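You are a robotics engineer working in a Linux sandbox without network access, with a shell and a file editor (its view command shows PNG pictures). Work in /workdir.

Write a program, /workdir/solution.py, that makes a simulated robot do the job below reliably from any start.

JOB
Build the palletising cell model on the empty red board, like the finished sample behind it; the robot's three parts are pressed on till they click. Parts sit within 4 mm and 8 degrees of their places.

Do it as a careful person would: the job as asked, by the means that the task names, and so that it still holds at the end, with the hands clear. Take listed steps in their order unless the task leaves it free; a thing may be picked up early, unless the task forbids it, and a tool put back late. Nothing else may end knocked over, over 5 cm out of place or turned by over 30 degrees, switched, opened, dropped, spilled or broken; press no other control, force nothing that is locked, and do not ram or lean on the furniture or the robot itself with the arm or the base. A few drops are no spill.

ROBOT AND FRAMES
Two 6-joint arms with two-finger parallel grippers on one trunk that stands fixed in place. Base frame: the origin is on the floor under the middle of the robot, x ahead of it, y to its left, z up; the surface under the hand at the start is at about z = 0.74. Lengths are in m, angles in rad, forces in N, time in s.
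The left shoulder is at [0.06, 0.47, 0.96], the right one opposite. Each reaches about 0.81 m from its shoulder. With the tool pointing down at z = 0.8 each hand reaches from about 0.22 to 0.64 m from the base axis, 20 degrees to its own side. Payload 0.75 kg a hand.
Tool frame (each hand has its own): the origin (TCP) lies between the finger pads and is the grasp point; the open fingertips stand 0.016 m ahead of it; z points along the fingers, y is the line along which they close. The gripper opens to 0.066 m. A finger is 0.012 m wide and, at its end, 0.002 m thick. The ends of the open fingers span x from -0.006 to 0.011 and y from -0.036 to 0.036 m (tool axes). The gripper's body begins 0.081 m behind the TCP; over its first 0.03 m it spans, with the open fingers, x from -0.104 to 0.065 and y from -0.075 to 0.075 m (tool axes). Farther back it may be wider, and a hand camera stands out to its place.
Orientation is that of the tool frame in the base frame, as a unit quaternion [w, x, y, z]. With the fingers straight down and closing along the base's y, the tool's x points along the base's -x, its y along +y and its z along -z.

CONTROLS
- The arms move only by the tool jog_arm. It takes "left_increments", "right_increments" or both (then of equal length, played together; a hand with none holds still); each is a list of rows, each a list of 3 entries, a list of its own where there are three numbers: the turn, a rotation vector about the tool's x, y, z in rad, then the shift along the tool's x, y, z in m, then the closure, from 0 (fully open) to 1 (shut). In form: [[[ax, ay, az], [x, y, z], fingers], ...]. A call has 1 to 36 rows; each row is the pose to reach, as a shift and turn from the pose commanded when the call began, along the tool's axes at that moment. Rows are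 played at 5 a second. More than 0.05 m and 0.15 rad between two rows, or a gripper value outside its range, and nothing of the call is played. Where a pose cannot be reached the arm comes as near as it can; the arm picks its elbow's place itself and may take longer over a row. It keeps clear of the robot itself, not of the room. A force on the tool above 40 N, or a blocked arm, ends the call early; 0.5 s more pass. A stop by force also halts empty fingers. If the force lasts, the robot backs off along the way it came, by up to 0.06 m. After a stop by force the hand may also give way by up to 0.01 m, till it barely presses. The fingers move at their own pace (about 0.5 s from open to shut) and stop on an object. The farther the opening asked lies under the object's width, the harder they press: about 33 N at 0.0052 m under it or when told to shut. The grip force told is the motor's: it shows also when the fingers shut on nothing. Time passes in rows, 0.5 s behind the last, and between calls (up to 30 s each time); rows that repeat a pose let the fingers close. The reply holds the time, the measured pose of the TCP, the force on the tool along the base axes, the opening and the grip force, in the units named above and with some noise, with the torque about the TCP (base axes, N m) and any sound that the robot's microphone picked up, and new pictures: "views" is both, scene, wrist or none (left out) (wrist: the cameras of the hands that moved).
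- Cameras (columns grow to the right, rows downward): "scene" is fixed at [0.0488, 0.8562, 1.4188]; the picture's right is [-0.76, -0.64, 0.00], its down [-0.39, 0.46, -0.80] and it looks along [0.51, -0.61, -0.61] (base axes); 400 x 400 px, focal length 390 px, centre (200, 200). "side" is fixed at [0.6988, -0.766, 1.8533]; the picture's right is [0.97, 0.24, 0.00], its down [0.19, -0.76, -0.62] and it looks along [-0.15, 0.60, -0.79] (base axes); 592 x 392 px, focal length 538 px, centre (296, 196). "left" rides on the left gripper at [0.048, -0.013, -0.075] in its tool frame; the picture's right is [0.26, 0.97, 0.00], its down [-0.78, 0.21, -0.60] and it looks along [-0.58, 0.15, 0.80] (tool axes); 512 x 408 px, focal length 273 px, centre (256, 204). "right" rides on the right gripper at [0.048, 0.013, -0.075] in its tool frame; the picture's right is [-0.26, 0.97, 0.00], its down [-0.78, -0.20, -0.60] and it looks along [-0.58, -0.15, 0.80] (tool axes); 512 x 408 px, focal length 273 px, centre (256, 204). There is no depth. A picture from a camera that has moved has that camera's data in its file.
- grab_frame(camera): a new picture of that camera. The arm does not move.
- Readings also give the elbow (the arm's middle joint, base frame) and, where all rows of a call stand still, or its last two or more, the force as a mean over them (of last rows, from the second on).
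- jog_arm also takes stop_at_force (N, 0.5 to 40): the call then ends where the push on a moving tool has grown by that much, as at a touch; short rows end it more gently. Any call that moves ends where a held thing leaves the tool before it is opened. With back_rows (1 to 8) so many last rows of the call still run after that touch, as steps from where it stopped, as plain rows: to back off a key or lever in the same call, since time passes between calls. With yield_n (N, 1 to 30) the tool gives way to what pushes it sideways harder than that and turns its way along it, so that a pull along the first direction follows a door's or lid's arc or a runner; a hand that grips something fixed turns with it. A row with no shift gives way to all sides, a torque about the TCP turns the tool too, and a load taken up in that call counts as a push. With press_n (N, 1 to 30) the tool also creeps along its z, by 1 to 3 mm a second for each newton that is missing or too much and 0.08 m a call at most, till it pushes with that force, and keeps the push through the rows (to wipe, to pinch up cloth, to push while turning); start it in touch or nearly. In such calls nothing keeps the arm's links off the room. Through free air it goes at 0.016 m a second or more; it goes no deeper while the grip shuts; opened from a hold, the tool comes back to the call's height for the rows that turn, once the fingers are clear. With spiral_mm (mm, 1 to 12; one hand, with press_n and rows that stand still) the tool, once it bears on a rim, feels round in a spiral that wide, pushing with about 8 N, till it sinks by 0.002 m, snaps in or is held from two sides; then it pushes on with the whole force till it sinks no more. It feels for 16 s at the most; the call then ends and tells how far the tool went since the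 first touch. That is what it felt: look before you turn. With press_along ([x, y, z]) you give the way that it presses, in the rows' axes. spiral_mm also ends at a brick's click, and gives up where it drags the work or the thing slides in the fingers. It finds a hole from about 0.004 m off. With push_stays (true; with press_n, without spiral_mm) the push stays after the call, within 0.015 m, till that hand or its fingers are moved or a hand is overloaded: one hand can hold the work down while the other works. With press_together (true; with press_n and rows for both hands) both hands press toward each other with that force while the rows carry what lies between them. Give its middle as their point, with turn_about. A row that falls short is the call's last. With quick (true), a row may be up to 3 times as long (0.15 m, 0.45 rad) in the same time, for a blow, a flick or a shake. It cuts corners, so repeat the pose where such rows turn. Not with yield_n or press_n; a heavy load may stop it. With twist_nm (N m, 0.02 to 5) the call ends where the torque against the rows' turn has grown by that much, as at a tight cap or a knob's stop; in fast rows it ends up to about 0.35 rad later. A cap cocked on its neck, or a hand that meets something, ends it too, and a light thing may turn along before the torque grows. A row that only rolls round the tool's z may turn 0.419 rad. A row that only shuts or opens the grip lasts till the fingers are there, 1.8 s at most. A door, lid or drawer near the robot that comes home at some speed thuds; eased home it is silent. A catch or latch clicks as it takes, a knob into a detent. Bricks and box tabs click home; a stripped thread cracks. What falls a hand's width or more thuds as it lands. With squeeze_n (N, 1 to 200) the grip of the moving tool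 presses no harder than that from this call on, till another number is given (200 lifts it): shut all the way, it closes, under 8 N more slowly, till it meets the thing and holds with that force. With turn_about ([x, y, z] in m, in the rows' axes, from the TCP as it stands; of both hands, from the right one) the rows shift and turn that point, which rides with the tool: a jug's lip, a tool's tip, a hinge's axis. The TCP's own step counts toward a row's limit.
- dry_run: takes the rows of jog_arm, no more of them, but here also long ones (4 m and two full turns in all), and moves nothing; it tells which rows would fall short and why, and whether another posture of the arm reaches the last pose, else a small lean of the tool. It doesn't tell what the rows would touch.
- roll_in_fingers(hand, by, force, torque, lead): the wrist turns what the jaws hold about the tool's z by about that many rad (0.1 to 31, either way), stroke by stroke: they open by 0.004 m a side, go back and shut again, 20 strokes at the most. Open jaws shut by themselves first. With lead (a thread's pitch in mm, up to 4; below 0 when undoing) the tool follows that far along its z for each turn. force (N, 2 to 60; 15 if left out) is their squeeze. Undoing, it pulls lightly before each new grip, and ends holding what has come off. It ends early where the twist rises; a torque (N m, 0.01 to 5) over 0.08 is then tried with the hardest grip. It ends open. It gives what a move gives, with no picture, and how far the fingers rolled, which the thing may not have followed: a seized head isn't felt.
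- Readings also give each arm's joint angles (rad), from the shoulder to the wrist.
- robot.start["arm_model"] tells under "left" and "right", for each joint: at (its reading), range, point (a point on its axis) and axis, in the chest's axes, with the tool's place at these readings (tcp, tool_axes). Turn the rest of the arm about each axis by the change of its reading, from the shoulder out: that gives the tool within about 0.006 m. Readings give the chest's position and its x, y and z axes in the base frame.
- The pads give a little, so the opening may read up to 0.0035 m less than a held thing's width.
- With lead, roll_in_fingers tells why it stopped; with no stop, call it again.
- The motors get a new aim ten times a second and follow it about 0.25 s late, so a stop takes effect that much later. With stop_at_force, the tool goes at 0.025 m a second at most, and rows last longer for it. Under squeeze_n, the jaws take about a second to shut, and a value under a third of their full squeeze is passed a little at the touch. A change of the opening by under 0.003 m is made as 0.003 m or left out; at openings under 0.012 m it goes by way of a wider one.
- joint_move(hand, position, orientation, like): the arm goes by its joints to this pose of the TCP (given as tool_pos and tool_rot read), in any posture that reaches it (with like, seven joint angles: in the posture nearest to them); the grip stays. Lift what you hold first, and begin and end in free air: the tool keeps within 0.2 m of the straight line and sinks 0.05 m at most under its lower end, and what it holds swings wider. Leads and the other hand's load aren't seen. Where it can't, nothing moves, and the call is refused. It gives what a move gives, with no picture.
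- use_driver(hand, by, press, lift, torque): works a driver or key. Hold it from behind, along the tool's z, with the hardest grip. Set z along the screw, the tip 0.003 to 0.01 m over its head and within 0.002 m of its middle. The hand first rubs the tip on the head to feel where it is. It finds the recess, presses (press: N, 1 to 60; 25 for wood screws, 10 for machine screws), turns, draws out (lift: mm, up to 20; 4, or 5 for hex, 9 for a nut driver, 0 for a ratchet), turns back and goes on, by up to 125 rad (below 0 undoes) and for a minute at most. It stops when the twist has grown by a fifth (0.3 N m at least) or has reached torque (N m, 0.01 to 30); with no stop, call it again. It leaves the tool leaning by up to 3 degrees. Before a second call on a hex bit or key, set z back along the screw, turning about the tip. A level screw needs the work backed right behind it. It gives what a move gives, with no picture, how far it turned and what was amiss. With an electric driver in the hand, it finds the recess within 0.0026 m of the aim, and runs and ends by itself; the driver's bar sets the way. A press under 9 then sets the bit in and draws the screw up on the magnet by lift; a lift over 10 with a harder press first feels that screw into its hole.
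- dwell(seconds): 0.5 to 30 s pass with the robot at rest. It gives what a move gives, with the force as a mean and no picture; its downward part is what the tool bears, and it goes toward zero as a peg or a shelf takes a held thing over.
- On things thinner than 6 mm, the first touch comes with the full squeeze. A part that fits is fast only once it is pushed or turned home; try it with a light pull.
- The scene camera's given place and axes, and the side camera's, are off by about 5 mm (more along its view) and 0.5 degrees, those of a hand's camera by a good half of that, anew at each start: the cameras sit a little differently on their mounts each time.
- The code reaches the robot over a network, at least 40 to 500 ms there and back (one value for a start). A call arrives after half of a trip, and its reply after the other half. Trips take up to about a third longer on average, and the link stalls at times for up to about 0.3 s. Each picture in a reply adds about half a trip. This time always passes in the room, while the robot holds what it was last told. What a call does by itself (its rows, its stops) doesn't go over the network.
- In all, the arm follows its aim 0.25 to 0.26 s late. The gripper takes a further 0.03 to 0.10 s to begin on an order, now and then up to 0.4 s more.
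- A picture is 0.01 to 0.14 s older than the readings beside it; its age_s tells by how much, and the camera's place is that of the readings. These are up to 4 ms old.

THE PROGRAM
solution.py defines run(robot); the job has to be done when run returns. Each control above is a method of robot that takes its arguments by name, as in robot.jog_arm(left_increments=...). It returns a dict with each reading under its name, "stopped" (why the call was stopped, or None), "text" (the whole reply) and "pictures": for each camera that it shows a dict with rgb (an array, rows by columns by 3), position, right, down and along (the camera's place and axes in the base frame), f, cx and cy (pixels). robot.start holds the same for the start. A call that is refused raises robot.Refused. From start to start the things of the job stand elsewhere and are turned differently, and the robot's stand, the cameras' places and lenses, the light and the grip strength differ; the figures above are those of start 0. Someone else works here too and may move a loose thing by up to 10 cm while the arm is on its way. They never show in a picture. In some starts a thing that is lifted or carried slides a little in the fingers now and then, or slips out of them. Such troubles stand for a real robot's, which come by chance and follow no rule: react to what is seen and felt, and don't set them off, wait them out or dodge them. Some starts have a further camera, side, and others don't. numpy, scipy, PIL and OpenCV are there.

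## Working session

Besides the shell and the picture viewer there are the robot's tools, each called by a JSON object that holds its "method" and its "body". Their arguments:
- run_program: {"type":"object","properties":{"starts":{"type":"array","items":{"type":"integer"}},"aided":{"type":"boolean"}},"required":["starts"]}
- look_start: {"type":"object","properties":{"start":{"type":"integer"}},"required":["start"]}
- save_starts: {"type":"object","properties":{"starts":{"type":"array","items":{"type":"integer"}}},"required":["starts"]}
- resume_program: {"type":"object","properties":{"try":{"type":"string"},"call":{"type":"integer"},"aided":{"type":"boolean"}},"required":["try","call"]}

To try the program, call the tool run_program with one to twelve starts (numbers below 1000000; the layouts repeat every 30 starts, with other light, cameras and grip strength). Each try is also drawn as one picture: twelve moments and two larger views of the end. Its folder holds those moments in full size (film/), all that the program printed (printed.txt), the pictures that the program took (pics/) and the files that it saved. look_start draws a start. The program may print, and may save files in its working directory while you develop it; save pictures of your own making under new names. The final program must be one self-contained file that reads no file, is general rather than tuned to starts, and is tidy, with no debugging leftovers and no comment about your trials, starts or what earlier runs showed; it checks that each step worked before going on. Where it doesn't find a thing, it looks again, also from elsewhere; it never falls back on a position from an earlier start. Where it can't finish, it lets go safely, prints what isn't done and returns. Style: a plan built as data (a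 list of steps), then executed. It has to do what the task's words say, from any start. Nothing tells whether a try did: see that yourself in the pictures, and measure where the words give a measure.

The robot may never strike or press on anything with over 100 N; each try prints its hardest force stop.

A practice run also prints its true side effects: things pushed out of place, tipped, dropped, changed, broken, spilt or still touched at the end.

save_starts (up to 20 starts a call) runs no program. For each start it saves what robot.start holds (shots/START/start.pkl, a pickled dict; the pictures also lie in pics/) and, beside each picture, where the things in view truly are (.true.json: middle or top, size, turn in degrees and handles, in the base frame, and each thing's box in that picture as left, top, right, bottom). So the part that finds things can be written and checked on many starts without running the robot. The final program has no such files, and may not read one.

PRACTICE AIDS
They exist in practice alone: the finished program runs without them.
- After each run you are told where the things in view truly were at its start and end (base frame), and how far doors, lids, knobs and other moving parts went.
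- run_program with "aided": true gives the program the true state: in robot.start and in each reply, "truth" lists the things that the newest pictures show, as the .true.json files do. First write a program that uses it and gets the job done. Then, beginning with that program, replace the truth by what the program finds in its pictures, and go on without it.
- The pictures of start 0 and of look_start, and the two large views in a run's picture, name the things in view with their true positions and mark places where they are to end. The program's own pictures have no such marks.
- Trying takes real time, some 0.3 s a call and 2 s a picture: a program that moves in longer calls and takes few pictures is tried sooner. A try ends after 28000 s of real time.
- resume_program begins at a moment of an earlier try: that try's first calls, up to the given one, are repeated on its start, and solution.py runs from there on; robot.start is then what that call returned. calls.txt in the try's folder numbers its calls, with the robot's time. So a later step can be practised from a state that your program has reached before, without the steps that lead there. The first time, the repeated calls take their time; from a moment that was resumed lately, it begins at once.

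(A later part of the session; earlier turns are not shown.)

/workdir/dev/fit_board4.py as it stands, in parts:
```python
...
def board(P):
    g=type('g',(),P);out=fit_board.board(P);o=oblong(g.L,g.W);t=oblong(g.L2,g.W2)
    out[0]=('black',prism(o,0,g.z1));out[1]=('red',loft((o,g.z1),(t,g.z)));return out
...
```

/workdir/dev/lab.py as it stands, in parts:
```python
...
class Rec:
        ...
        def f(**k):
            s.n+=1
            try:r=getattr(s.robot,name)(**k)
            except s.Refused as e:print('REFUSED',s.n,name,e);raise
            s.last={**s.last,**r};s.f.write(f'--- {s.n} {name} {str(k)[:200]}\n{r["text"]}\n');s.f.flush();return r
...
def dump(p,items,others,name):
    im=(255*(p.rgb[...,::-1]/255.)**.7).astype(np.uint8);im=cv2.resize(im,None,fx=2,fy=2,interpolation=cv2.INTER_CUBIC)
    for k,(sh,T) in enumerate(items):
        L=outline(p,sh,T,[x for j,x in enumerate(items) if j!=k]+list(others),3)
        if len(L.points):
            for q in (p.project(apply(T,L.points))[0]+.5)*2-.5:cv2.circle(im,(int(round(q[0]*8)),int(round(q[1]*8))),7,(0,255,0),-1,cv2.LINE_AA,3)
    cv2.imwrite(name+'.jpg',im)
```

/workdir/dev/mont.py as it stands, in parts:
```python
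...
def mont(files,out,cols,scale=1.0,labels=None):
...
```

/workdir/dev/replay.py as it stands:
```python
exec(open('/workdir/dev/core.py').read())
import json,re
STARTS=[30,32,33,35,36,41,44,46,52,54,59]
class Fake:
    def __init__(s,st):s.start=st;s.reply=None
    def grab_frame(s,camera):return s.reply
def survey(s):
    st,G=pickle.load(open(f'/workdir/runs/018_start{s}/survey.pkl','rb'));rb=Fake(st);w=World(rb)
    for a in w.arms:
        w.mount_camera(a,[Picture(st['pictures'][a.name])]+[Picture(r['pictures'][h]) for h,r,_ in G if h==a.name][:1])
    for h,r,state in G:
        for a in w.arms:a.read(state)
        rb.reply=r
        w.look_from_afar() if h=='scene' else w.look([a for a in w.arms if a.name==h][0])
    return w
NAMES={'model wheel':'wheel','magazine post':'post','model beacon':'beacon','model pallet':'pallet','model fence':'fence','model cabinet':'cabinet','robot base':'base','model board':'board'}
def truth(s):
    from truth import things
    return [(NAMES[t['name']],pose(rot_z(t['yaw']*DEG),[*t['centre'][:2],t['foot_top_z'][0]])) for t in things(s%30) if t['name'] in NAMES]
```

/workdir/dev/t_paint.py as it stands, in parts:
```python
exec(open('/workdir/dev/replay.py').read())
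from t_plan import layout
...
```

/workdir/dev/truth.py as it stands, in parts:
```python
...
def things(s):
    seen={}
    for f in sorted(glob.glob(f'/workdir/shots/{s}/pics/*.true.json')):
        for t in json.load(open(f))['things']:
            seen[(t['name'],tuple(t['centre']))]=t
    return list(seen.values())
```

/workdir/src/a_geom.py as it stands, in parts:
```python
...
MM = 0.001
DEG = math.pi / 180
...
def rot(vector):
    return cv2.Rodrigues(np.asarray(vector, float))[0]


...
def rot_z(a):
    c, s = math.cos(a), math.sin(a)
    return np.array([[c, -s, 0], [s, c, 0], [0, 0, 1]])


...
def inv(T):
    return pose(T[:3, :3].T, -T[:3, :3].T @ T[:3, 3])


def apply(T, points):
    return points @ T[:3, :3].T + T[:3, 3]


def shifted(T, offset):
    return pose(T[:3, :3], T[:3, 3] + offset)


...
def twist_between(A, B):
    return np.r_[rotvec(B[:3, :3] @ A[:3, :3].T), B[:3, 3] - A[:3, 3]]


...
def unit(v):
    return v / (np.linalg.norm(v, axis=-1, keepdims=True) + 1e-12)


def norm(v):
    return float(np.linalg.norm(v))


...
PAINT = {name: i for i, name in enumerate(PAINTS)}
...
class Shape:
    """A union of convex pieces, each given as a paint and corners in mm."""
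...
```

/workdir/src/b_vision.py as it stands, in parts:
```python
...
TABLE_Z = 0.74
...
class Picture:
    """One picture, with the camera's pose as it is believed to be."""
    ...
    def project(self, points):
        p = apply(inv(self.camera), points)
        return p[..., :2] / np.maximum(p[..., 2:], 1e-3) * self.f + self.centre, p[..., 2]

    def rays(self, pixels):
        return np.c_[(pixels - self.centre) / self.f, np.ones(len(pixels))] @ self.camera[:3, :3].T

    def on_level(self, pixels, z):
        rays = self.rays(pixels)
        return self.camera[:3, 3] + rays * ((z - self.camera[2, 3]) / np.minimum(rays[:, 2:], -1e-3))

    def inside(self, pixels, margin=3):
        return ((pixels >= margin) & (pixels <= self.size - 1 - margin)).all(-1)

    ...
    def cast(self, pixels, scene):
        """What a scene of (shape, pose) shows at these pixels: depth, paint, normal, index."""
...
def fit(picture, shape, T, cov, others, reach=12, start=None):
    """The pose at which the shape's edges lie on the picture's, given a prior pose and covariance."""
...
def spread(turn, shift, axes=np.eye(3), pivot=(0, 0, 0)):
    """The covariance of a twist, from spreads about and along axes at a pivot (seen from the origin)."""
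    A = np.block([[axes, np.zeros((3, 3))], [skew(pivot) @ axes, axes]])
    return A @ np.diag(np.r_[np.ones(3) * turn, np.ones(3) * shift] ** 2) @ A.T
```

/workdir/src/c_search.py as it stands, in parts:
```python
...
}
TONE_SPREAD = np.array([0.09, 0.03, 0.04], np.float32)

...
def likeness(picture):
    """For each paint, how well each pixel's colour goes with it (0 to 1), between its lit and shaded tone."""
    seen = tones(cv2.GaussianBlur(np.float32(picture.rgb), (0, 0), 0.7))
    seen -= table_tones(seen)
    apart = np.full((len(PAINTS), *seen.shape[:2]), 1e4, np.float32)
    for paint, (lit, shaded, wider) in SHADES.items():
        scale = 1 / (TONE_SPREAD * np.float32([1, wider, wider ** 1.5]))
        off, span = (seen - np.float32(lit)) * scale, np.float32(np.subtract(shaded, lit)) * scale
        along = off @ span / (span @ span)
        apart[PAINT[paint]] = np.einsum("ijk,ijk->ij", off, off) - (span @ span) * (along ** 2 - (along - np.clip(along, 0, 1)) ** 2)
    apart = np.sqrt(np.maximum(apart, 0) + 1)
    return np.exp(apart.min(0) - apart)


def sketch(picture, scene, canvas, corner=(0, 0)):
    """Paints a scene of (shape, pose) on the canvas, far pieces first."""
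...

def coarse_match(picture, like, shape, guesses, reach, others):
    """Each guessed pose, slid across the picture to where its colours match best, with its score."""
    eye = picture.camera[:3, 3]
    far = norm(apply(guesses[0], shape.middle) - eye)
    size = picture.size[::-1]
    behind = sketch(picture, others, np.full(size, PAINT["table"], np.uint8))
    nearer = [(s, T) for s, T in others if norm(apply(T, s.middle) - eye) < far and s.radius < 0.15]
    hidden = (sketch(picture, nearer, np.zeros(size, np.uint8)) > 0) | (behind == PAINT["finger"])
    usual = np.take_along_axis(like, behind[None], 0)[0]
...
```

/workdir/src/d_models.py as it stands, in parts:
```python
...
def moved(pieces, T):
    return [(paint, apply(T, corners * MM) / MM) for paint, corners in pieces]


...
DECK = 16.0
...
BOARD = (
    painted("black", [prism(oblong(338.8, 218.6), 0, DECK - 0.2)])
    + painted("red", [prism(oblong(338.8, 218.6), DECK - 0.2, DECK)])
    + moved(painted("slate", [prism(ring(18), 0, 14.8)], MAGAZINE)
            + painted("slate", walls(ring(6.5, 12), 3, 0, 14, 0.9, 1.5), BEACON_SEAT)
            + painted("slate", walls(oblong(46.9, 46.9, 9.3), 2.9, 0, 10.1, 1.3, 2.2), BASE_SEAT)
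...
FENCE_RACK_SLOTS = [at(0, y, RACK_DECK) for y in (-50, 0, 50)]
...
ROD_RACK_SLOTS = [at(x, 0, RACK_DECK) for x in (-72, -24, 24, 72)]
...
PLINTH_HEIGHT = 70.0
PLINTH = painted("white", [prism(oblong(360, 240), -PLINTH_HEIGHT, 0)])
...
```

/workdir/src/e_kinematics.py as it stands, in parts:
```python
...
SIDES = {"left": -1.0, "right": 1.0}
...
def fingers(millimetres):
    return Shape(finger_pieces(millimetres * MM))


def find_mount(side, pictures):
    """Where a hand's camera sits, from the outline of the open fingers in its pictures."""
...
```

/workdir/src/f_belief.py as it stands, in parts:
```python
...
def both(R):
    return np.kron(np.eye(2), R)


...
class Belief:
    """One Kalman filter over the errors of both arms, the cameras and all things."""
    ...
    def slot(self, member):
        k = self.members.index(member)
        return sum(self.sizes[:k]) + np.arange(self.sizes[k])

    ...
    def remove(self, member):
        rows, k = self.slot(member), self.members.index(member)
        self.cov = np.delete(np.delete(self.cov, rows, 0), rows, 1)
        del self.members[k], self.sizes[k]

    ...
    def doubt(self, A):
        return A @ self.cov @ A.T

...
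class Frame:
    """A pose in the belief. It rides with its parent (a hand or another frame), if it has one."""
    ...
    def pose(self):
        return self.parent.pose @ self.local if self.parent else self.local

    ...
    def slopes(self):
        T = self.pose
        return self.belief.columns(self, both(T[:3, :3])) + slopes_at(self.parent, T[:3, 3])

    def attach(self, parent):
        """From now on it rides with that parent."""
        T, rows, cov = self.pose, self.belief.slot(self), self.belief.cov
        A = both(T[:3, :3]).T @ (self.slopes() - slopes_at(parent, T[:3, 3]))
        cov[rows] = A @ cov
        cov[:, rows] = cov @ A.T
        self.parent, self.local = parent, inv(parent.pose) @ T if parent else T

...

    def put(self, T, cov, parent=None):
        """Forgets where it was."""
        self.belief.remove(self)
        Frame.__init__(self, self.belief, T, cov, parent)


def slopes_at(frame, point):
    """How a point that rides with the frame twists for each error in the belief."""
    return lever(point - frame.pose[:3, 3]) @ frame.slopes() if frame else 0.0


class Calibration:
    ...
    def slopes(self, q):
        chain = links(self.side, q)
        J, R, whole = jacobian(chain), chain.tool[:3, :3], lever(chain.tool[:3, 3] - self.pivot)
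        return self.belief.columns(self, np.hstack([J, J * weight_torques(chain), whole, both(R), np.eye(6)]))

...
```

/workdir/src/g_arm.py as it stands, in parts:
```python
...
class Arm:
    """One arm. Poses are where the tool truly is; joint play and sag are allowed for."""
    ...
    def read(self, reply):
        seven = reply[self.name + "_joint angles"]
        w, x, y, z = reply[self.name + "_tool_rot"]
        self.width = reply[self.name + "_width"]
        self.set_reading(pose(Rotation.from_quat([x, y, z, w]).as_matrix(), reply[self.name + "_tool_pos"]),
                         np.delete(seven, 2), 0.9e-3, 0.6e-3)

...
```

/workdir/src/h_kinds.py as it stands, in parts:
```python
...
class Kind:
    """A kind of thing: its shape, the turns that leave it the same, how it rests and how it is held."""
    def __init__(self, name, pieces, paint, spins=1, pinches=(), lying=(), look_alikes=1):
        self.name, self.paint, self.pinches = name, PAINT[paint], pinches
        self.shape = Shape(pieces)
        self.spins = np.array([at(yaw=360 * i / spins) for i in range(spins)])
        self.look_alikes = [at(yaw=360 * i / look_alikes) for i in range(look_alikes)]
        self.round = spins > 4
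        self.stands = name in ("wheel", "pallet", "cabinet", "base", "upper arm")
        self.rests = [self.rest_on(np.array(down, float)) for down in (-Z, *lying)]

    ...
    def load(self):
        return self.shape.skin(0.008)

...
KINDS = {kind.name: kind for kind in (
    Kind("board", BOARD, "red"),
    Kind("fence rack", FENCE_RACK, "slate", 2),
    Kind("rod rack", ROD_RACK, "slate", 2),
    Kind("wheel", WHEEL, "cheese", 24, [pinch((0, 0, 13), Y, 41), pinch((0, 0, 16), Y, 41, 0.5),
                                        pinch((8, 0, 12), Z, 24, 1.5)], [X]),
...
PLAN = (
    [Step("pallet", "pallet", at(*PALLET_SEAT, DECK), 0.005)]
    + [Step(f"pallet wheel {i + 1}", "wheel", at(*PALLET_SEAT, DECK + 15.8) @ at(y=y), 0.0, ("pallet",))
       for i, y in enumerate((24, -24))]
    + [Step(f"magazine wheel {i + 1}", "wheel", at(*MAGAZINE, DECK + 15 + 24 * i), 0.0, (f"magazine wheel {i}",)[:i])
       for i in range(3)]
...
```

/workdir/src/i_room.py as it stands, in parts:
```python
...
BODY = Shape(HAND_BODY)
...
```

View /workdir/view/a.png

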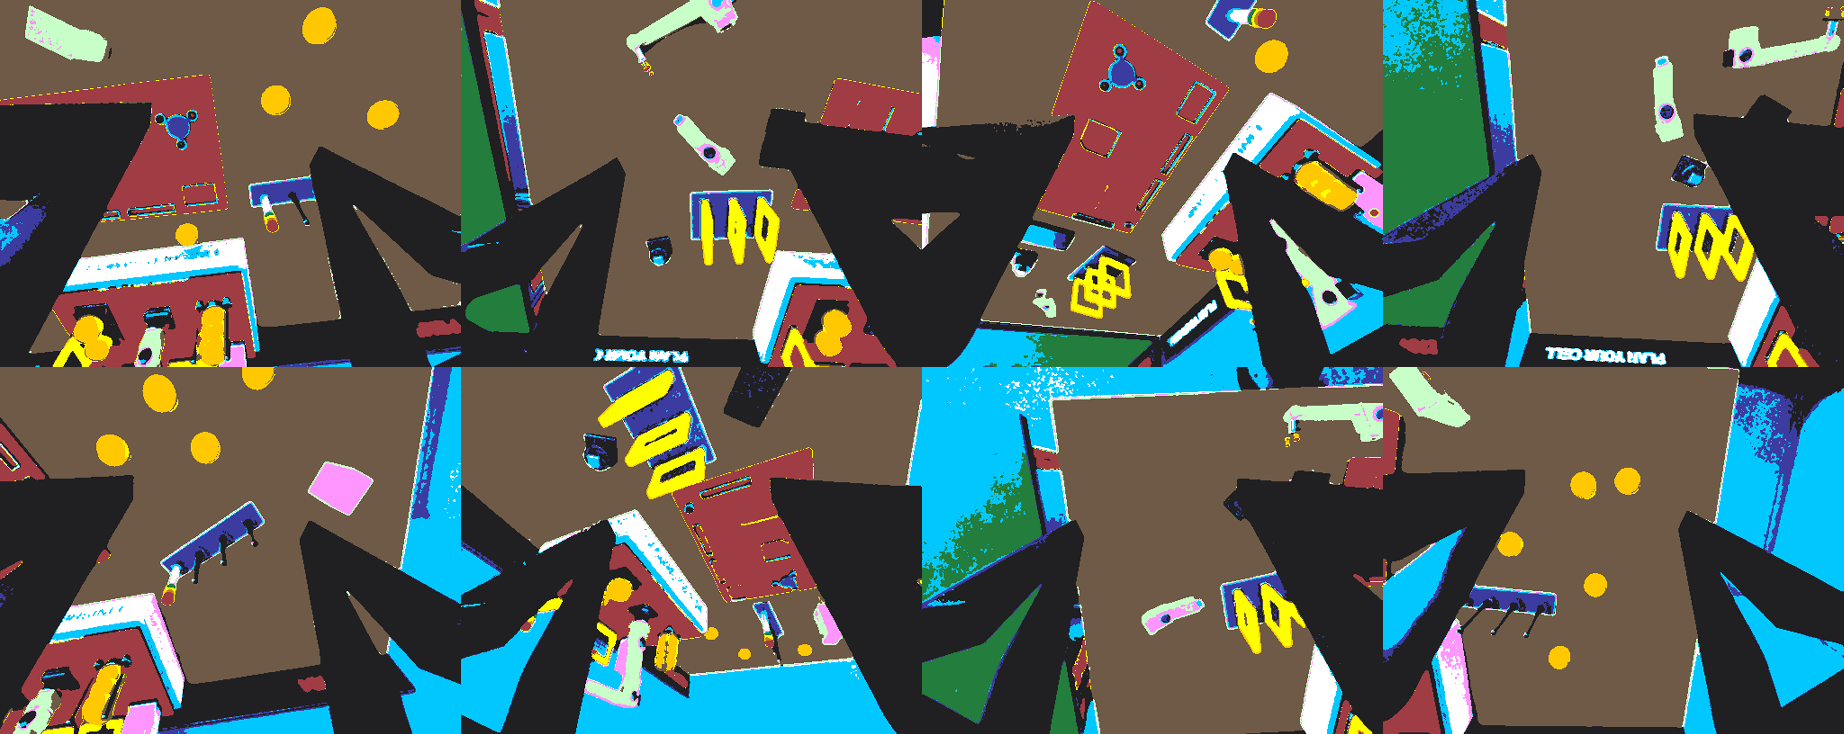

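```bash
cd /workdir; export OMP_NUM_THREADS=1 OPENBLAS_NUM_THREADS=1
python - <<'E'
s=open('src/c_search.py').read()
s=s.replace('''    return np.exp(apart.min(0) - apart)
''','''    like = np.exp(apart.min(0) - apart)
    for paint, kin in KIN:
        like[PAINT[paint]] = np.maximum(like[PAINT[paint]], 0.85 * np.exp(apart.min(0) - apart[PAINT[kin]]))
    return like
''').replace('''TONE_SPREAD = np''','''KIN = (("cream", "grey"), ("grey", "cream"), ("grey", "white"), ("white", "grey"), ("black", "slate"), ("black", "steel"),
       ("slate", "steel"), ("slate", "black"))
TONE_SPREAD = np''')
s=s[:s.index('def coarse_match')]+'''class Backdrop:
    """What a picture should show of the known scene, and how well its colours bear that out."""

    def __init__(self, picture, scene, shrink=1):
        self.picture, self.scene, self.like = picture, scene, likeness(picture)
        if shrink > 1:
            self.picture = picture = copy.copy(picture)
            picture.f, picture.size = picture.f / shrink, picture.size // shrink
            picture.centre = (picture.centre + 0.5) / shrink - 0.5
            self.like = np.array([cv2.resize(layer, picture.size, interpolation=cv2.INTER_AREA) for layer in self.like])
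        self.paints = sketch(picture, scene, np.full(picture.size[::-1], PAINT["table"], np.uint8))
        self.usual = np.take_along_axis(self.like, self.paints[None], 0)[0]
        self.covered = cv2.dilate(np.uint8(self.paints == PAINT["finger"]), np.ones((3, 3), np.uint8)) > 0

    def blobs(self, paint):
        """Patches of that paint that the scene does not account for: their pixels, largest first."""
        near = np.ones((5, 5), np.uint8)
        strange = (self.like[paint] > 0.7) & (self.usual < 0.4) & ~cv2.dilate(np.uint8(self.covered), near).astype(bool)
        for shown in np.unique(self.paints):
            strange &= ~((cv2.dilate(np.uint8(self.paints == shown), near) > 0) & (self.like[shown] > 0.6))
        strange = cv2.morphologyEx(np.uint8(strange), cv2.MORPH_OPEN, np.ones((3, 3), np.uint8))
        count, labels = cv2.connectedComponents(cv2.dilate(strange, near))
        rows, columns = np.nonzero(strange)
        patches = [np.c_[columns, rows][labels[rows, columns] == k] for k in range(1, count)]
        return sorted([patch for patch in patches if len(patch) > 25], key=len, reverse=True)

    def slide(self, shape, guesses, reach):
        """Each guessed pose, slid to where its colours match best, as (score, share of it that matches, pose)."""
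        picture, eye, margin = self.picture, self.picture.camera[:3, 3], reach + 100
        far = norm(apply(guesses[0], shape.middle) - eye)
        nearer = [(s, T) for s, T in self.scene if norm(apply(T, s.middle) - eye) < far and 0.02 < s.high.max(0)[2]
                  and s.radius < 0.1]
        shown = (sketch(picture, nearer, np.zeros_like(self.paints)) == 0) & ~self.covered
        paints = np.unique(shape.paint)
        gain = [np.pad((self.like[k] - self.usual) * shown, margin) for k in paints]
        stray, found = np.maximum(np.max(gain, 0), 0), []
        for T in guesses:
            pixels = picture.project(apply(T, shape.corners))[0]
            low = np.maximum(pixels.min(0) - 5, -99).astype(int)
            high = np.minimum(pixels.max(0) + 6, picture.size + 99).astype(int)
            if (high - low).min() < 4:
                continue
            drawn = sketch(picture, [(shape, T)], np.zeros((high - low)[::-1], np.uint8), low)
            rim = (cv2.dilate(drawn, np.ones((7, 7), np.uint8)) > 0) & (drawn == 0)
            window = tuple(slice(low[i] + margin - reach, high[i] + margin + reach) for i in (1, 0))
            layers = [(g, drawn == k) for g, k in zip(gain, paints)] + [(stray, -1.0 * rim)]
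            score = sum(cv2.matchTemplate(g[window], t.astype(np.float32), cv2.TM_CCORR) for g, t in layers if t.any())
            _, best, _, at = cv2.minMaxLoc(np.float32(score))
            middle = apply(T, shape.middle)
            pixel, depth = picture.project(middle[None])
            pixel = pixel + at - reach
            there = picture.on_level(pixel, middle[2])[0] if eye[2] > middle[2] + 0.05 else eye + picture.rays(pixel)[0] * depth
            found.append((best, best / max(1, (drawn > 0).sum()), shifted(T, there - middle)))
        return sorted(found, key=lambda f: -f[0])


def colour_evidence(picture, shape, poses, others):
    """For poses that look much alike: how well the pixels in which they differ go with each."""
    corners = picture.project(apply(poses[0], shape.corners))[0]
    low, high = np.maximum(corners.min(0) - 8, 1), np.minimum(corners.max(0) + 8, picture.size - 2)
    step = max(1, int((high - low).max() / 90))
    grid = np.stack(np.meshgrid(*[np.arange(int(a), int(b), step) for a, b in zip(low, high)]), -1).reshape(-1, 2)
    if not len(grid):
        return np.zeros(len(poses))
    paints = np.array([picture.cast(grid.astype(float), [(shape, T)] + others)[1] for T in poses])
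    telling = (paints != paints[0]).any(0) & (paints != PAINT["unknown"]).all(0) & (paints != PAINT["finger"]).all(0)
    return likeness(picture)[paints[:, telling], grid[telling, 1], grid[telling, 0]].sum(1) * step
'''
open('src/c_search.py','w').write(s)

s=open('src/h_kinds.py').read()
s=s.replace("        self.shape = Shape(pieces)\n","        self.pieces, self.shape = pieces, Shape(pieces)\n")
s+='''KINDS["sample"] = Kind("sample", moved(BOARD[:2] + PLINTH + [
    piece for step in PLAN for piece in moved(KINDS[step.kind].pieces, step.seat)], at(z=PLINTH_HEIGHT)), "red")
RACKS = {"fence rack": [("fence", slot) for slot in FENCE_RACK_SLOTS],
         "rod rack": list(zip(("post", "post", "post", "beacon"), ROD_RACK_SLOTS))}
LOOSE = ["board", "sample", *RACKS, *["wheel"] * 5, "cabinet", "pallet", "base", "upper arm", "forearm"]
'''
open('src/h_kinds.py','w').write(s)
E
cat > src/k_world.py <<'E'


# ---------------------------------------------------------------- the things on the table, as seen

TABLE_X, TABLE_Y = (0.22, 0.95), (-0.72, 0.74)
ON_THE_LEVEL = spread([0.15 * DEG, 0.15 * DEG, 20 * DEG], [0.05, 0.05, 0.2 * MM])
AS_IT_LIES = spread([2 * DEG, 2 * DEG, 20 * DEG], [0.05, 0.05, 1 * MM])
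AS_IT_FELL = spread([8 * DEG, 8 * DEG, 20 * DEG], [0.05, 0.05, 4 * MM])
Find = namedtuple("Find", "quality thing view guess cov match")


class Thing(Frame):
    def __init__(self, belief, kind, T=np.eye(4), cov=ON_THE_LEVEL, parent=None):
        super().__init__(belief, T, cov, parent)
        self.kind, self.lost, self.fallen = kind, parent is None, False
        self.evidence = np.zeros(len(kind.look_alikes))

    @property
    def known(self):
        return not self.lost and getattr(self.parent, "known", True)

    @property
    def way_known(self):
        """Whether it is sure which way round it lies."""
        return len(self.evidence) == 1 or self.evidence[0] > self.evidence[1:].max() + 25


class View(Frame):
    """A picture, with the pose that its camera had and the hands that may show in it."""

    def __init__(self, picture, camera, arms):
        super().__init__(camera.belief, camera.pose, np.zeros((6, 6)), camera)
        self.attach(None)
        self.picture, self.arm = picture, camera.parent
        picture.camera = self.local
        self.hands = [(shape, inv(self.local) @ arm.pose) for arm in arms
                      for shape in (fingers(round(arm.width / MM)), BODY)[:1 if arm is self.arm else 2]]

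    def correct(self, change):
        super().correct(change)
        self.picture.camera = self.local

    def hands_shown(self):
        return [(shape, self.local @ T) for shape, T in self.hands]

    def shows(self, thing, margin=5):
        pixel, depth = self.picture.project(apply(thing.pose, thing.kind.shape.middle[None]))
        return depth[0] > 0.02 and self.picture.inside(pixel, margin)[0]


def in_the_way(picture, shape, T, scene):
    """Those of the scene that may lie before or behind the shape in the picture."""
    def cone(shape, T):
        to = apply(T, shape.middle) - picture.camera[:3, 3]
        return unit(to), math.asin(shape.radius / norm(to)) if shape.radius < norm(to) else math.pi

    way, width = cone(shape, T)
    cones = [cone(*other) for other in scene]
    return [other for other, (w, a) in zip(scene, cones) if math.acos(min(1, w @ way)) < a + width + 0.1]


class World:
    """Takes pictures, finds the things in them and keeps their poses in step with what is seen."""

    def __init__(self, robot):
        self.belief, self.views, self.cameras = Belief(), [], {}
        self.arms = [Arm(robot, name, self.belief) for name in SIDES]
        self.things = [Thing(self.belief, KINDS[name]) for name in LOOSE]
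        self.board = self.things[0]
        in_slot = spread([0.5 * DEG, 0.5 * DEG, 0.5 * DEG], [0.5 * MM, 0.5 * MM, 0.4 * MM])
        self.things += [Thing(self.belief, KINDS[name], slot, in_slot, rack)
                        for rack in self.things for name, slot in RACKS.get(rack.kind.name, ())]

    def mount_camera(self, arm, pictures):
        mount = find_mount(arm.side, pictures)
        self.cameras[arm] = Frame(self.belief, arm.pose @ mount, spread(0.15 * DEG, 0.3 * MM), arm)

    def look(self, arm):
        self.views.append(View(arm.look(), self.cameras[arm], self.arms))
        if len(self.views) > 10:
            self.belief.remove(self.views.pop(0))
        return self.views[-1]

    def scene(self, but=()):
        return [(thing.kind.shape, thing.pose) for thing in self.things if thing.known and thing not in but]

    def riders(self, thing):
        return [other for other in self.things if other.parent is thing and not other.lost]

    def slopes_in(self, view, thing):
        return thing.slopes() - slopes_at(view, thing.pose[:3, 3])

    def around(self, thing, view):
        return in_the_way(view.picture, thing.kind.shape, thing.pose, self.scene([thing]) + view.hands_shown())

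    def match(self, thing, view, slack=spread(0.2 * DEG, 0.3 * MM)):
        """Fits the thing to the picture, within what is known and the slack."""
        T, shape = thing.pose, thing.kind.shape
        cov = 2 * self.belief.doubt(self.slopes_in(view, thing)) + slack
        distance = max(norm(apply(T, shape.middle) - view.pose[:3, 3]), shape.radius)
        tilt = cov[0, 0] + cov[1, 1] + (0 if thing.kind.round else cov[2, 2])
        blur = math.sqrt(np.trace(cov[3:, 3:]) + tilt * shape.radius ** 2) * view.picture.f / distance
        return fit(view.picture, shape, T, cov, self.around(thing, view), int(np.clip(3 * blur, 6, 24)))

    def learn(self, thing, view, match):
        self.belief.learn(self.slopes_in(view, thing), match.info, match.pull)
        if not thing.way_known:
            poses = [thing.pose @ turn for turn in thing.kind.look_alikes]
            thing.evidence += colour_evidence(view.picture, thing.kind.shape, poses, self.around(thing, view))
            best = thing.evidence.argmax()
            thing.turn(thing.kind.look_alikes[best])
            thing.evidence = np.roll(thing.evidence, -best)

    def sight(self, thing, view):
        """Learns from the picture where the thing is, if it shows well there."""
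        if thing.known and view.shows(thing, -100 if thing is self.board else 5):
            match = self.match(thing, view)
            if match.share > 0.42 and match.count > 15:
                self.learn(thing, view, match)
                return match
        return None

    def lose(self, thing, fallen=False):
        thing.put(thing.pose, ON_THE_LEVEL)
        thing.lost, thing.fallen = True, thing.fallen or fallen
        thing.evidence[:] = 0

    def whole(self, thing):
        """The thing's shape with all that rides on it."""
        riders = [piece for rider in self.riders(thing) for piece in moved(rider.kind.pieces, rider.local)]
        return Shape(thing.kind.pieces + riders) if riders else thing.kind.shape

    def leads(self, view, thing, shape):
        """Patches in the picture that may be this thing, with a measure of how promising they are."""
        picture, found = view.picture, []
        paint = PAINT["yellow"] if PAINT["yellow"] in shape.paint and shape.radius < 0.15 else thing.kind.paint
        for patch in view.backdrop.blobs(paint):
            place = picture.on_level(patch.mean(0)[None], TABLE_Z + 0.01)[0]
            scale = norm(place - picture.camera[:3, 3]) / picture.f
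            area = len(patch) * scale ** 2 / shape.radius ** 2
            margin = shape.radius + shape.high.max()
            if (0.04 < area < 6 and scale < 0.003 and TABLE_X[0] - 0.03 < place[0] < TABLE_X[1] + margin
                    and TABLE_Y[0] < place[1] < TABLE_Y[1]):
                rim = cv2.dilate(cv2.fillPoly(np.zeros_like(view.backdrop.paints), [cv2.convexHull(patch)], 1), np.ones((11, 11)))
                cut = (rim * view.backdrop.covered).any() or not picture.inside(patch, 3).all()
                found.append((min(area, 0.8) / scale * (0.4 if cut else 1), patch))
        return found

    def examine(self, view, thing, shape, patch):
        """The best fit of the lost thing to a patch of the picture."""
        picture, kind = view.picture, thing.kind
        pixel, others = patch.mean(0)[None], self.scene() + view.hands_shown()
        on_deck = self.board.known and (np.abs(apply(inv(self.board.pose), picture.on_level(
            pixel, TABLE_Z + 0.025))[0, :2]) < self.board.kind.shape.high[0, :2]).all()
        level = TABLE_Z + (DECK * MM if on_deck else 0)
        rests = kind.rests if thing.fallen else [kind.rests[i] for i in kind.first_rests]
        guesses = []
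        for rest in rests:
            upright = rest[2, 2] > 0.9
            for yaw in range(0, (1 if kind.round else 360 // len(kind.spins)) if upright and shape is kind.shape else 360, 10):
                T = pose(rot_z(yaw * DEG), level * Z) @ rest
                middle = apply(T, shape.middle)
                guesses.append(shifted(T, picture.on_level(pixel, middle[2])[0] - middle))
        size = shape.radius * picture.f / norm(apply(guesses[0], shape.middle) - picture.camera[:3, 3])
        shrink = 4 if size > 110 else 2 if size > 45 else 1
        backdrop = view.backdrop if shrink == 1 else Backdrop(picture, others, shrink)
        reach = max(0.6 * size, np.abs(patch - pixel).max() - 0.5 * size)
        tried, best = [], Find(0, thing, view, None, None, None)
        scored = backdrop.slide(shape, guesses, int(reach / shrink) + 2)
        for score, _, T in scored:
            if len(tried) == 3 or score < 0.75 * scored[0][0] or score <= 0:
                break
            if any(norm(twist_between(T, U)[:3]) < 25 * DEG for U in tried):
                continue
            tried += [T]
            T = backdrop.slide(shape, [T @ pose(rot(T[2, :3] * a * DEG)) for a in (-4, 0, 4)], 6)[0][2]
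            cov = AS_IT_FELL if thing.fallen else ON_THE_LEVEL if T[2, 2] > 0.999 else AS_IT_LIES
            seen = cov + self.belief.doubt(slopes_at(view, T[:3, 3]))
            match = fit(picture, shape, T, seen, in_the_way(picture, shape, T, others), 24 if shrink > 2 else 12)
            colours = (backdrop.slide(shape, [match.pose], 1) + [(0, 0)])[0][1]
            quality = match.share * math.sqrt(max(colours, 0)) * match.count / (match.count + 3)
            if quality > best.quality and self.has_room(thing, shape, match.pose):
                best = Find(quality, thing, view, T, cov, match)
        return best

    def has_room(self, thing, shape, T):
        """Whether the thing would lie on the table there, and not inside another."""
        x, y, _ = apply(T, shape.middle)
        points = apply(T, (shape.low + shape.high) / 2)
        return (TABLE_X[0] < x < TABLE_X[1] and TABLE_Y[0] < y < TABLE_Y[1]
                and not any((other.distance(apply(inv(U), points), 0.01) < -0.004).mean() > 0.3 for other, U in self.scene()))

    def accept(self, find, views):
        thing = find.thing
        thing.put(find.guess, find.cov)
        thing.lost = False
        self.learn(thing, find.view, find.match)
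        for view in views:
            if view is not find.view:
                self.sight(thing, view)
            view.backdrop = None

    def search(self, thing, views, least=0.3):
        """Looks for a lost thing in the pictures; tells whether it was found."""
        shape, leads, finds = self.whole(thing), [], []
        for view in views:
            view.backdrop = Backdrop(view.picture, self.scene() + view.hands_shown())
            leads += [(promise, view, patch) for promise, patch in self.leads(view, thing, shape)]
        for _, view, patch in sorted(leads, key=lambda lead: -lead[0])[:8]:
            finds.append(self.examine(view, thing, shape, patch))
            if finds[-1].quality > 0.5:
                break
        self.finds = finds
        best = max(finds, key=lambda find: find.quality, default=None)
        if best and best.quality > least:
            self.accept(best, views)
        return not thing.lost
E
python - <<'E'
s=open('src/f_belief.py').read()
s=s.replace('''    def put(self''','''    def turn(self, T):
        """It is the same pose, but counted in axes that are turned by T."""
        rows, cov, A = self.belief.slot(self), self.belief.cov, both(T[:3, :3]).T
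        cov[rows] = A @ cov[rows]
        cov[:, rows] = cov[:, rows] @ A.T
        self.local = self.local @ T

    def put(self''')
open('src/f_belief.py','w').write(s)
s=open('src/h_kinds.py').read()
s=s.replace("        self.round = spins > 4\n","        self.round = spins > 4\n        self.first_rests = (1, 2) if name.endswith(\"arm\") else (0,)\n")
open('src/h_kinds.py','w').write(s)
s=open('dev/replay.py').read()
s=s.replace("w.look_from_afar() if h=='scene' else w.look","if h!='scene':w.look")
open('dev/replay.py','w').write(s)
E
cat > dev/t_find.py <<'E'
exec(open('/workdir/dev/replay.py').read())
for s in map(int,sys.argv[1:]):
    t0=time.time();w=survey(s);o=[]
    for t in w.things:
        if t.lost:
            t1=time.time();ok=w.search(t,w.views);o.append(f"{t.kind.name[:3]}{'' if ok else '!!'}:"+'/'.join(f'{f.quality*100:.0f}' for f in w.finds)+(f'({time.time()-t1:.0f}s)' if time.time()-t1>3 else '')+(str((t.evidence-t.evidence[0]).round().astype(int)[1:]) if len(t.evidence)>1 else ''))
    L=truth(s);B=[T for k,T in L if k=='board'][0];C=B@inv(w.board.pose);e=[]
    for k,T in L:
        c=[(norm(twist_between(T,C@t.pose)[3:]),min(norm(twist_between(T@u,C@t.pose)[:3]) for u in t.kind.spins)) for t in w.things if t.known and t.kind.name==k]
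        d,a=min(c) if c else (9,9)
        if d>.004 or a>.06 and not KINDS[k].round:e.append(f'{k} {d*1000:.0f}mm {a/DEG:.0f}deg')
    print(s,f'{time.time()-t0:.0f}s',' '.join(o),'ERR',e,twist_between(B,w.board.pose)[2:5]*[1/DEG,1000,1000],flush=True)
    pickle.dump(([(t.kind.name,t.pose) for t in w.things if t.known],[a.calibration.state for a in w.arms]),open(f'/workdir/dev/lay_{s}.pkl','wb'))
E
(python dev/t_find.py 30 32 33 35 36 41 > /tmp/p1.txt 2>&1 &  python dev/t_find.py 44 46 52 54 59 > /tmp/p2.txt 2>&1; wait); cat /tmp/p1.txt /tmp/p2.txt
```

```text
30 19s boa:36/50 sam:31/36/28/35/31(5s) fen:64 rod:56 whe:53 whe:38/61 whe:50/42/44/53 whe:50/36/45/39/34/41/49 whe:38/43/39/37/44 cab:12/0/4/40/66[-7] pal:6/0/68 bas:58[-32 -26 -61] upp:22/12/59 for:58 ERR [] [0.37 2.49 1.87]
32 22s boa:57 sam:32/0/32/16/19/37(5s) fen:45/48/48/53 rod:5/54 whe:46/56 whe:46/46/42/42/51 whe:46/47/45/41/29/40/45/43 whe:46/42/42/32/39/42/42/54 whe:44/41/32/41/0 cab:44/1/0/68[-27] pal:74 bas:45/0/0/63[-37 -44 -35] upp:15/70 for!!:16/9/0/8/11/0/14/10(4s) ERR [] [ 1.26 -1.12 -1.75]
33 19s boa:59 sam:28/22/31/33/0/0/0(5s) fen:43/44/53 rod:5/52 whe:43/52 whe:42/49/56 whe:42/49/45/44/45/38/40/29 whe:42/45/45/37/41/30/0/44 whe:43/38/41/44/0 cab:16/6/68[-12] pal:0/63 bas:50/45/39/7/0/5/38/4[-32 -29 -36] upp:61 for:56 ERR [] [-0.89 -1.17  6.05]
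35 20s boa:14/53 sam:26/27/31/34/0/0/0/0(6s) fen:47/36/54 rod:4/51 whe:42/44/55 whe:41/44/44/46/44/46/52 whe:42/45/44/45/44/46/39/43 whe:44/45/46/48/42/41/30 whe:45/47/42 cab:13/15/74[-41] pal:68 bas:51[ -6 -21   0] upp:69 for:57 ERR ['base 3mm 90deg'] [-0.2  -1.31  4.42]
36 20s boa:53 sam:27/24/31/27/0/0/0(5s) fen:41/39/54 rod:1/0/40/45/9/0/14/11(3s) whe:39/54 whe:36/54 whe:37/48/48/53 whe:37/44/48/40/47/27/41/37 whe:36/41/37/29 cab:36/0/13/46/0/9/6/8[-34] pal:62 bas:59[-29 -30 -28] upp:62 for:36/52 ERR ['wheel 5mm 1deg', 'wheel 4mm 2deg', 'wheel 4mm 7deg'] [ 0.33 -2.44  2.5 ]
41 18s boa:48/47/54 sam:0/29/34/16/23/23/23(5s) fen:52 rod:6/54 whe:49/47/47/43/52 whe:49/48/43/51 whe:50/46/43/50/45/42/33/35 whe:46/52 whe:46/39/34/37/31 cab:20/0/0/65[-33] pal:83 bas:53[-37 -69 -50] upp:70 for:54 ERR [] [-0.27  1.03 13.16]
44 19s boa:59 sam:24/27/0/20/33/0(4s) fen:60 rod:0/3/52 whe:51 whe:53 whe:52 whe:58 whe:55 cab:7/3/0/0/13/64[-37] pal:70 bas:53[-39 -66 -76] upp:15/65 for:57 ERR [] [ -2.32  10.86 -20.36]
46 19s boa:54 sam:34/11/32/25/35/17(5s) fen:48/57 rod:2/3/55 whe:45/39/47/55 whe:46/40/49/45/44/52 whe:46/40/47/43/46/45/29/39 whe:46/41/45/45/39/45/40/0 whe:48/42/43/38 cab:11/12/39/6/7/68[-41] pal:72 bas:57[-44 -48 -61] upp:24/66 for:62 ERR [] [ 0.37 -8.31 -0.77]
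52 24s boa:54 sam:0/35/23/19/14/0/12(5s) fen:43/46/33/39/46/44/28/39 rod:43/8/0/38/15/2/0/10(4s) whe:50 whe:50/40/44/41/46/40/39/39 whe:45/43/45/40/36/6/39 whe:43/45/40/6/39 whe:43/38/6/39 cab:18/15/63[-4] pal:0/0/51 bas:52[-43 -59 -34] upp:64 for:63 ERR ['post 4mm 1deg', 'cabinet 5mm 1deg', 'wheel 4mm 4deg', 'wheel 4mm 1deg', 'base 4mm 1deg'] [ 0.99 -6.9  -2.6 ]
54 21s boa:52 sam:0/31/35/15/15/15/0/19(6s) fen:40/35/33/54 rod:7/5/0/56 whe:42/44/35/44/42/48/39/36 whe:42/45/40/43/36/37/39/31 whe:42/41/39/37/34/6/36/35 whe:38/39/32/7/36/30 whe:40/31/6/36 cab:15/13/71[-67] pal:82 bas:58[-35 -30 -34] upp:68 for:54 ERR [] [2.57 4.44 5.82]
59 20s boa:50 sam:31/11/30/21/22/33(5s) fen:38/55 rod:5/46/0/4/0/48/47/8(4s) whe:43/47/44/50 whe:43/47/45/33/47/42/38/44 whe:46/43/42/42/44/33/13 whe:45/43/41/32 whe:40 cab:74[-6] pal:71 bas:52[-29 -39 -42] upp:20/64 for:61 ERR ['cabinet 2mm 180deg', 'wheel 4mm 2deg'] [-0.68  5.9   0.75]
```

```bash
cd /workdir; export OMP_NUM_THREADS=1 OPENBLAS_NUM_THREADS=1
cat > /tmp/a.py <<'E'
exec(open('dev/replay.py').read())
ims=[]
for s in(32,41,36,52):
    st,G=pickle.load(open(f'/workdir/runs/018_start{s}/survey.pkl','rb'));p=Picture(G[0][1]['pictures']['scene'])
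    im=cv2.resize((255*(p.rgb[...,::-1]/255.)**.6).astype(np.uint8),None,fx=1.25,fy=1.25)
    for x,z,c in((.16,.83,(0,255,0)),(.2,.83,(0,255,255)),(.25,.74,(255,0,0)),(.16,.78,(0,0,255))):
        for y in np.arange(-.7,.71,.02):
            px,d=p.project(np.array([[x,y,z]]))
            if d[0]>.05:cv2.circle(im,tuple((px[0]*1.25).astype(int)),1,c,-1)
    ims.append(im)
mont(ims,'view/a.png',4)
w=survey(32);mont([v.picture.rgb[...,::-1] for v in w.views[4:]],'view/b.png',4,.7)
E
python /tmp/a.py && ls -la view/a.png view/b.png
```

```text
-rw-r--r-- 1 agent agent 1344774 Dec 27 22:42 view/a.png
-rw-r--r-- 1 agent agent  645754 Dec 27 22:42 view/b.png
```

```bash
cd /workdir && wc -l src/* dev/*.py
```

```text
   231 src/a_geom.py
   167 src/b_vision.py
   134 src/c_search.py
    86 src/d_models.py
   119 src/e_kinematics.py
   156 src/f_belief.py
   121 src/g_arm.py
   121 src/h_kinds.py
   123 src/i_room.py
   156 src/j_routes.py
   217 src/k_world.py
    24 dev/ana_band.py
    29 dev/ba.py
    20 dev/cal1.py
    25 dev/cal2.py
    30 dev/cal3.py
    24 dev/core.py
    18 dev/exp1.py
    18 dev/exp2.py
    26 dev/exp3.py
    22 dev/exp4.py
    14 dev/exp5.py
    26 dev/exp6.py
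    33 dev/exp7.py
    13 dev/exp8.py
    10 dev/exp9.py
    38 dev/explib.py
     6 dev/fit_base.py
    29 dev/fit_board.py
    16 dev/fit_board2.py
    10 dev/fit_board4.py
    49 dev/fit_finger.py
    15 dev/fit_fore.py
    13 dev/fit_fore2.py
    12 dev/fit_rest.py
    36 dev/fit_sample.py
     8 dev/fit_upper.py
    40 dev/kin.py
    60 dev/lab.py
    10 dev/logs.py
     9 dev/ls_true.py
    13 dev/mont.py
    13 dev/ortho.py
    68 dev/parts0.py
    19 dev/replay.py
    13 dev/t_find.py
    12 dev/t_gamma.py
    41 dev/t_paint.py
    38 dev/t_plan.py
     7 dev/truth.py
  2538 total
```

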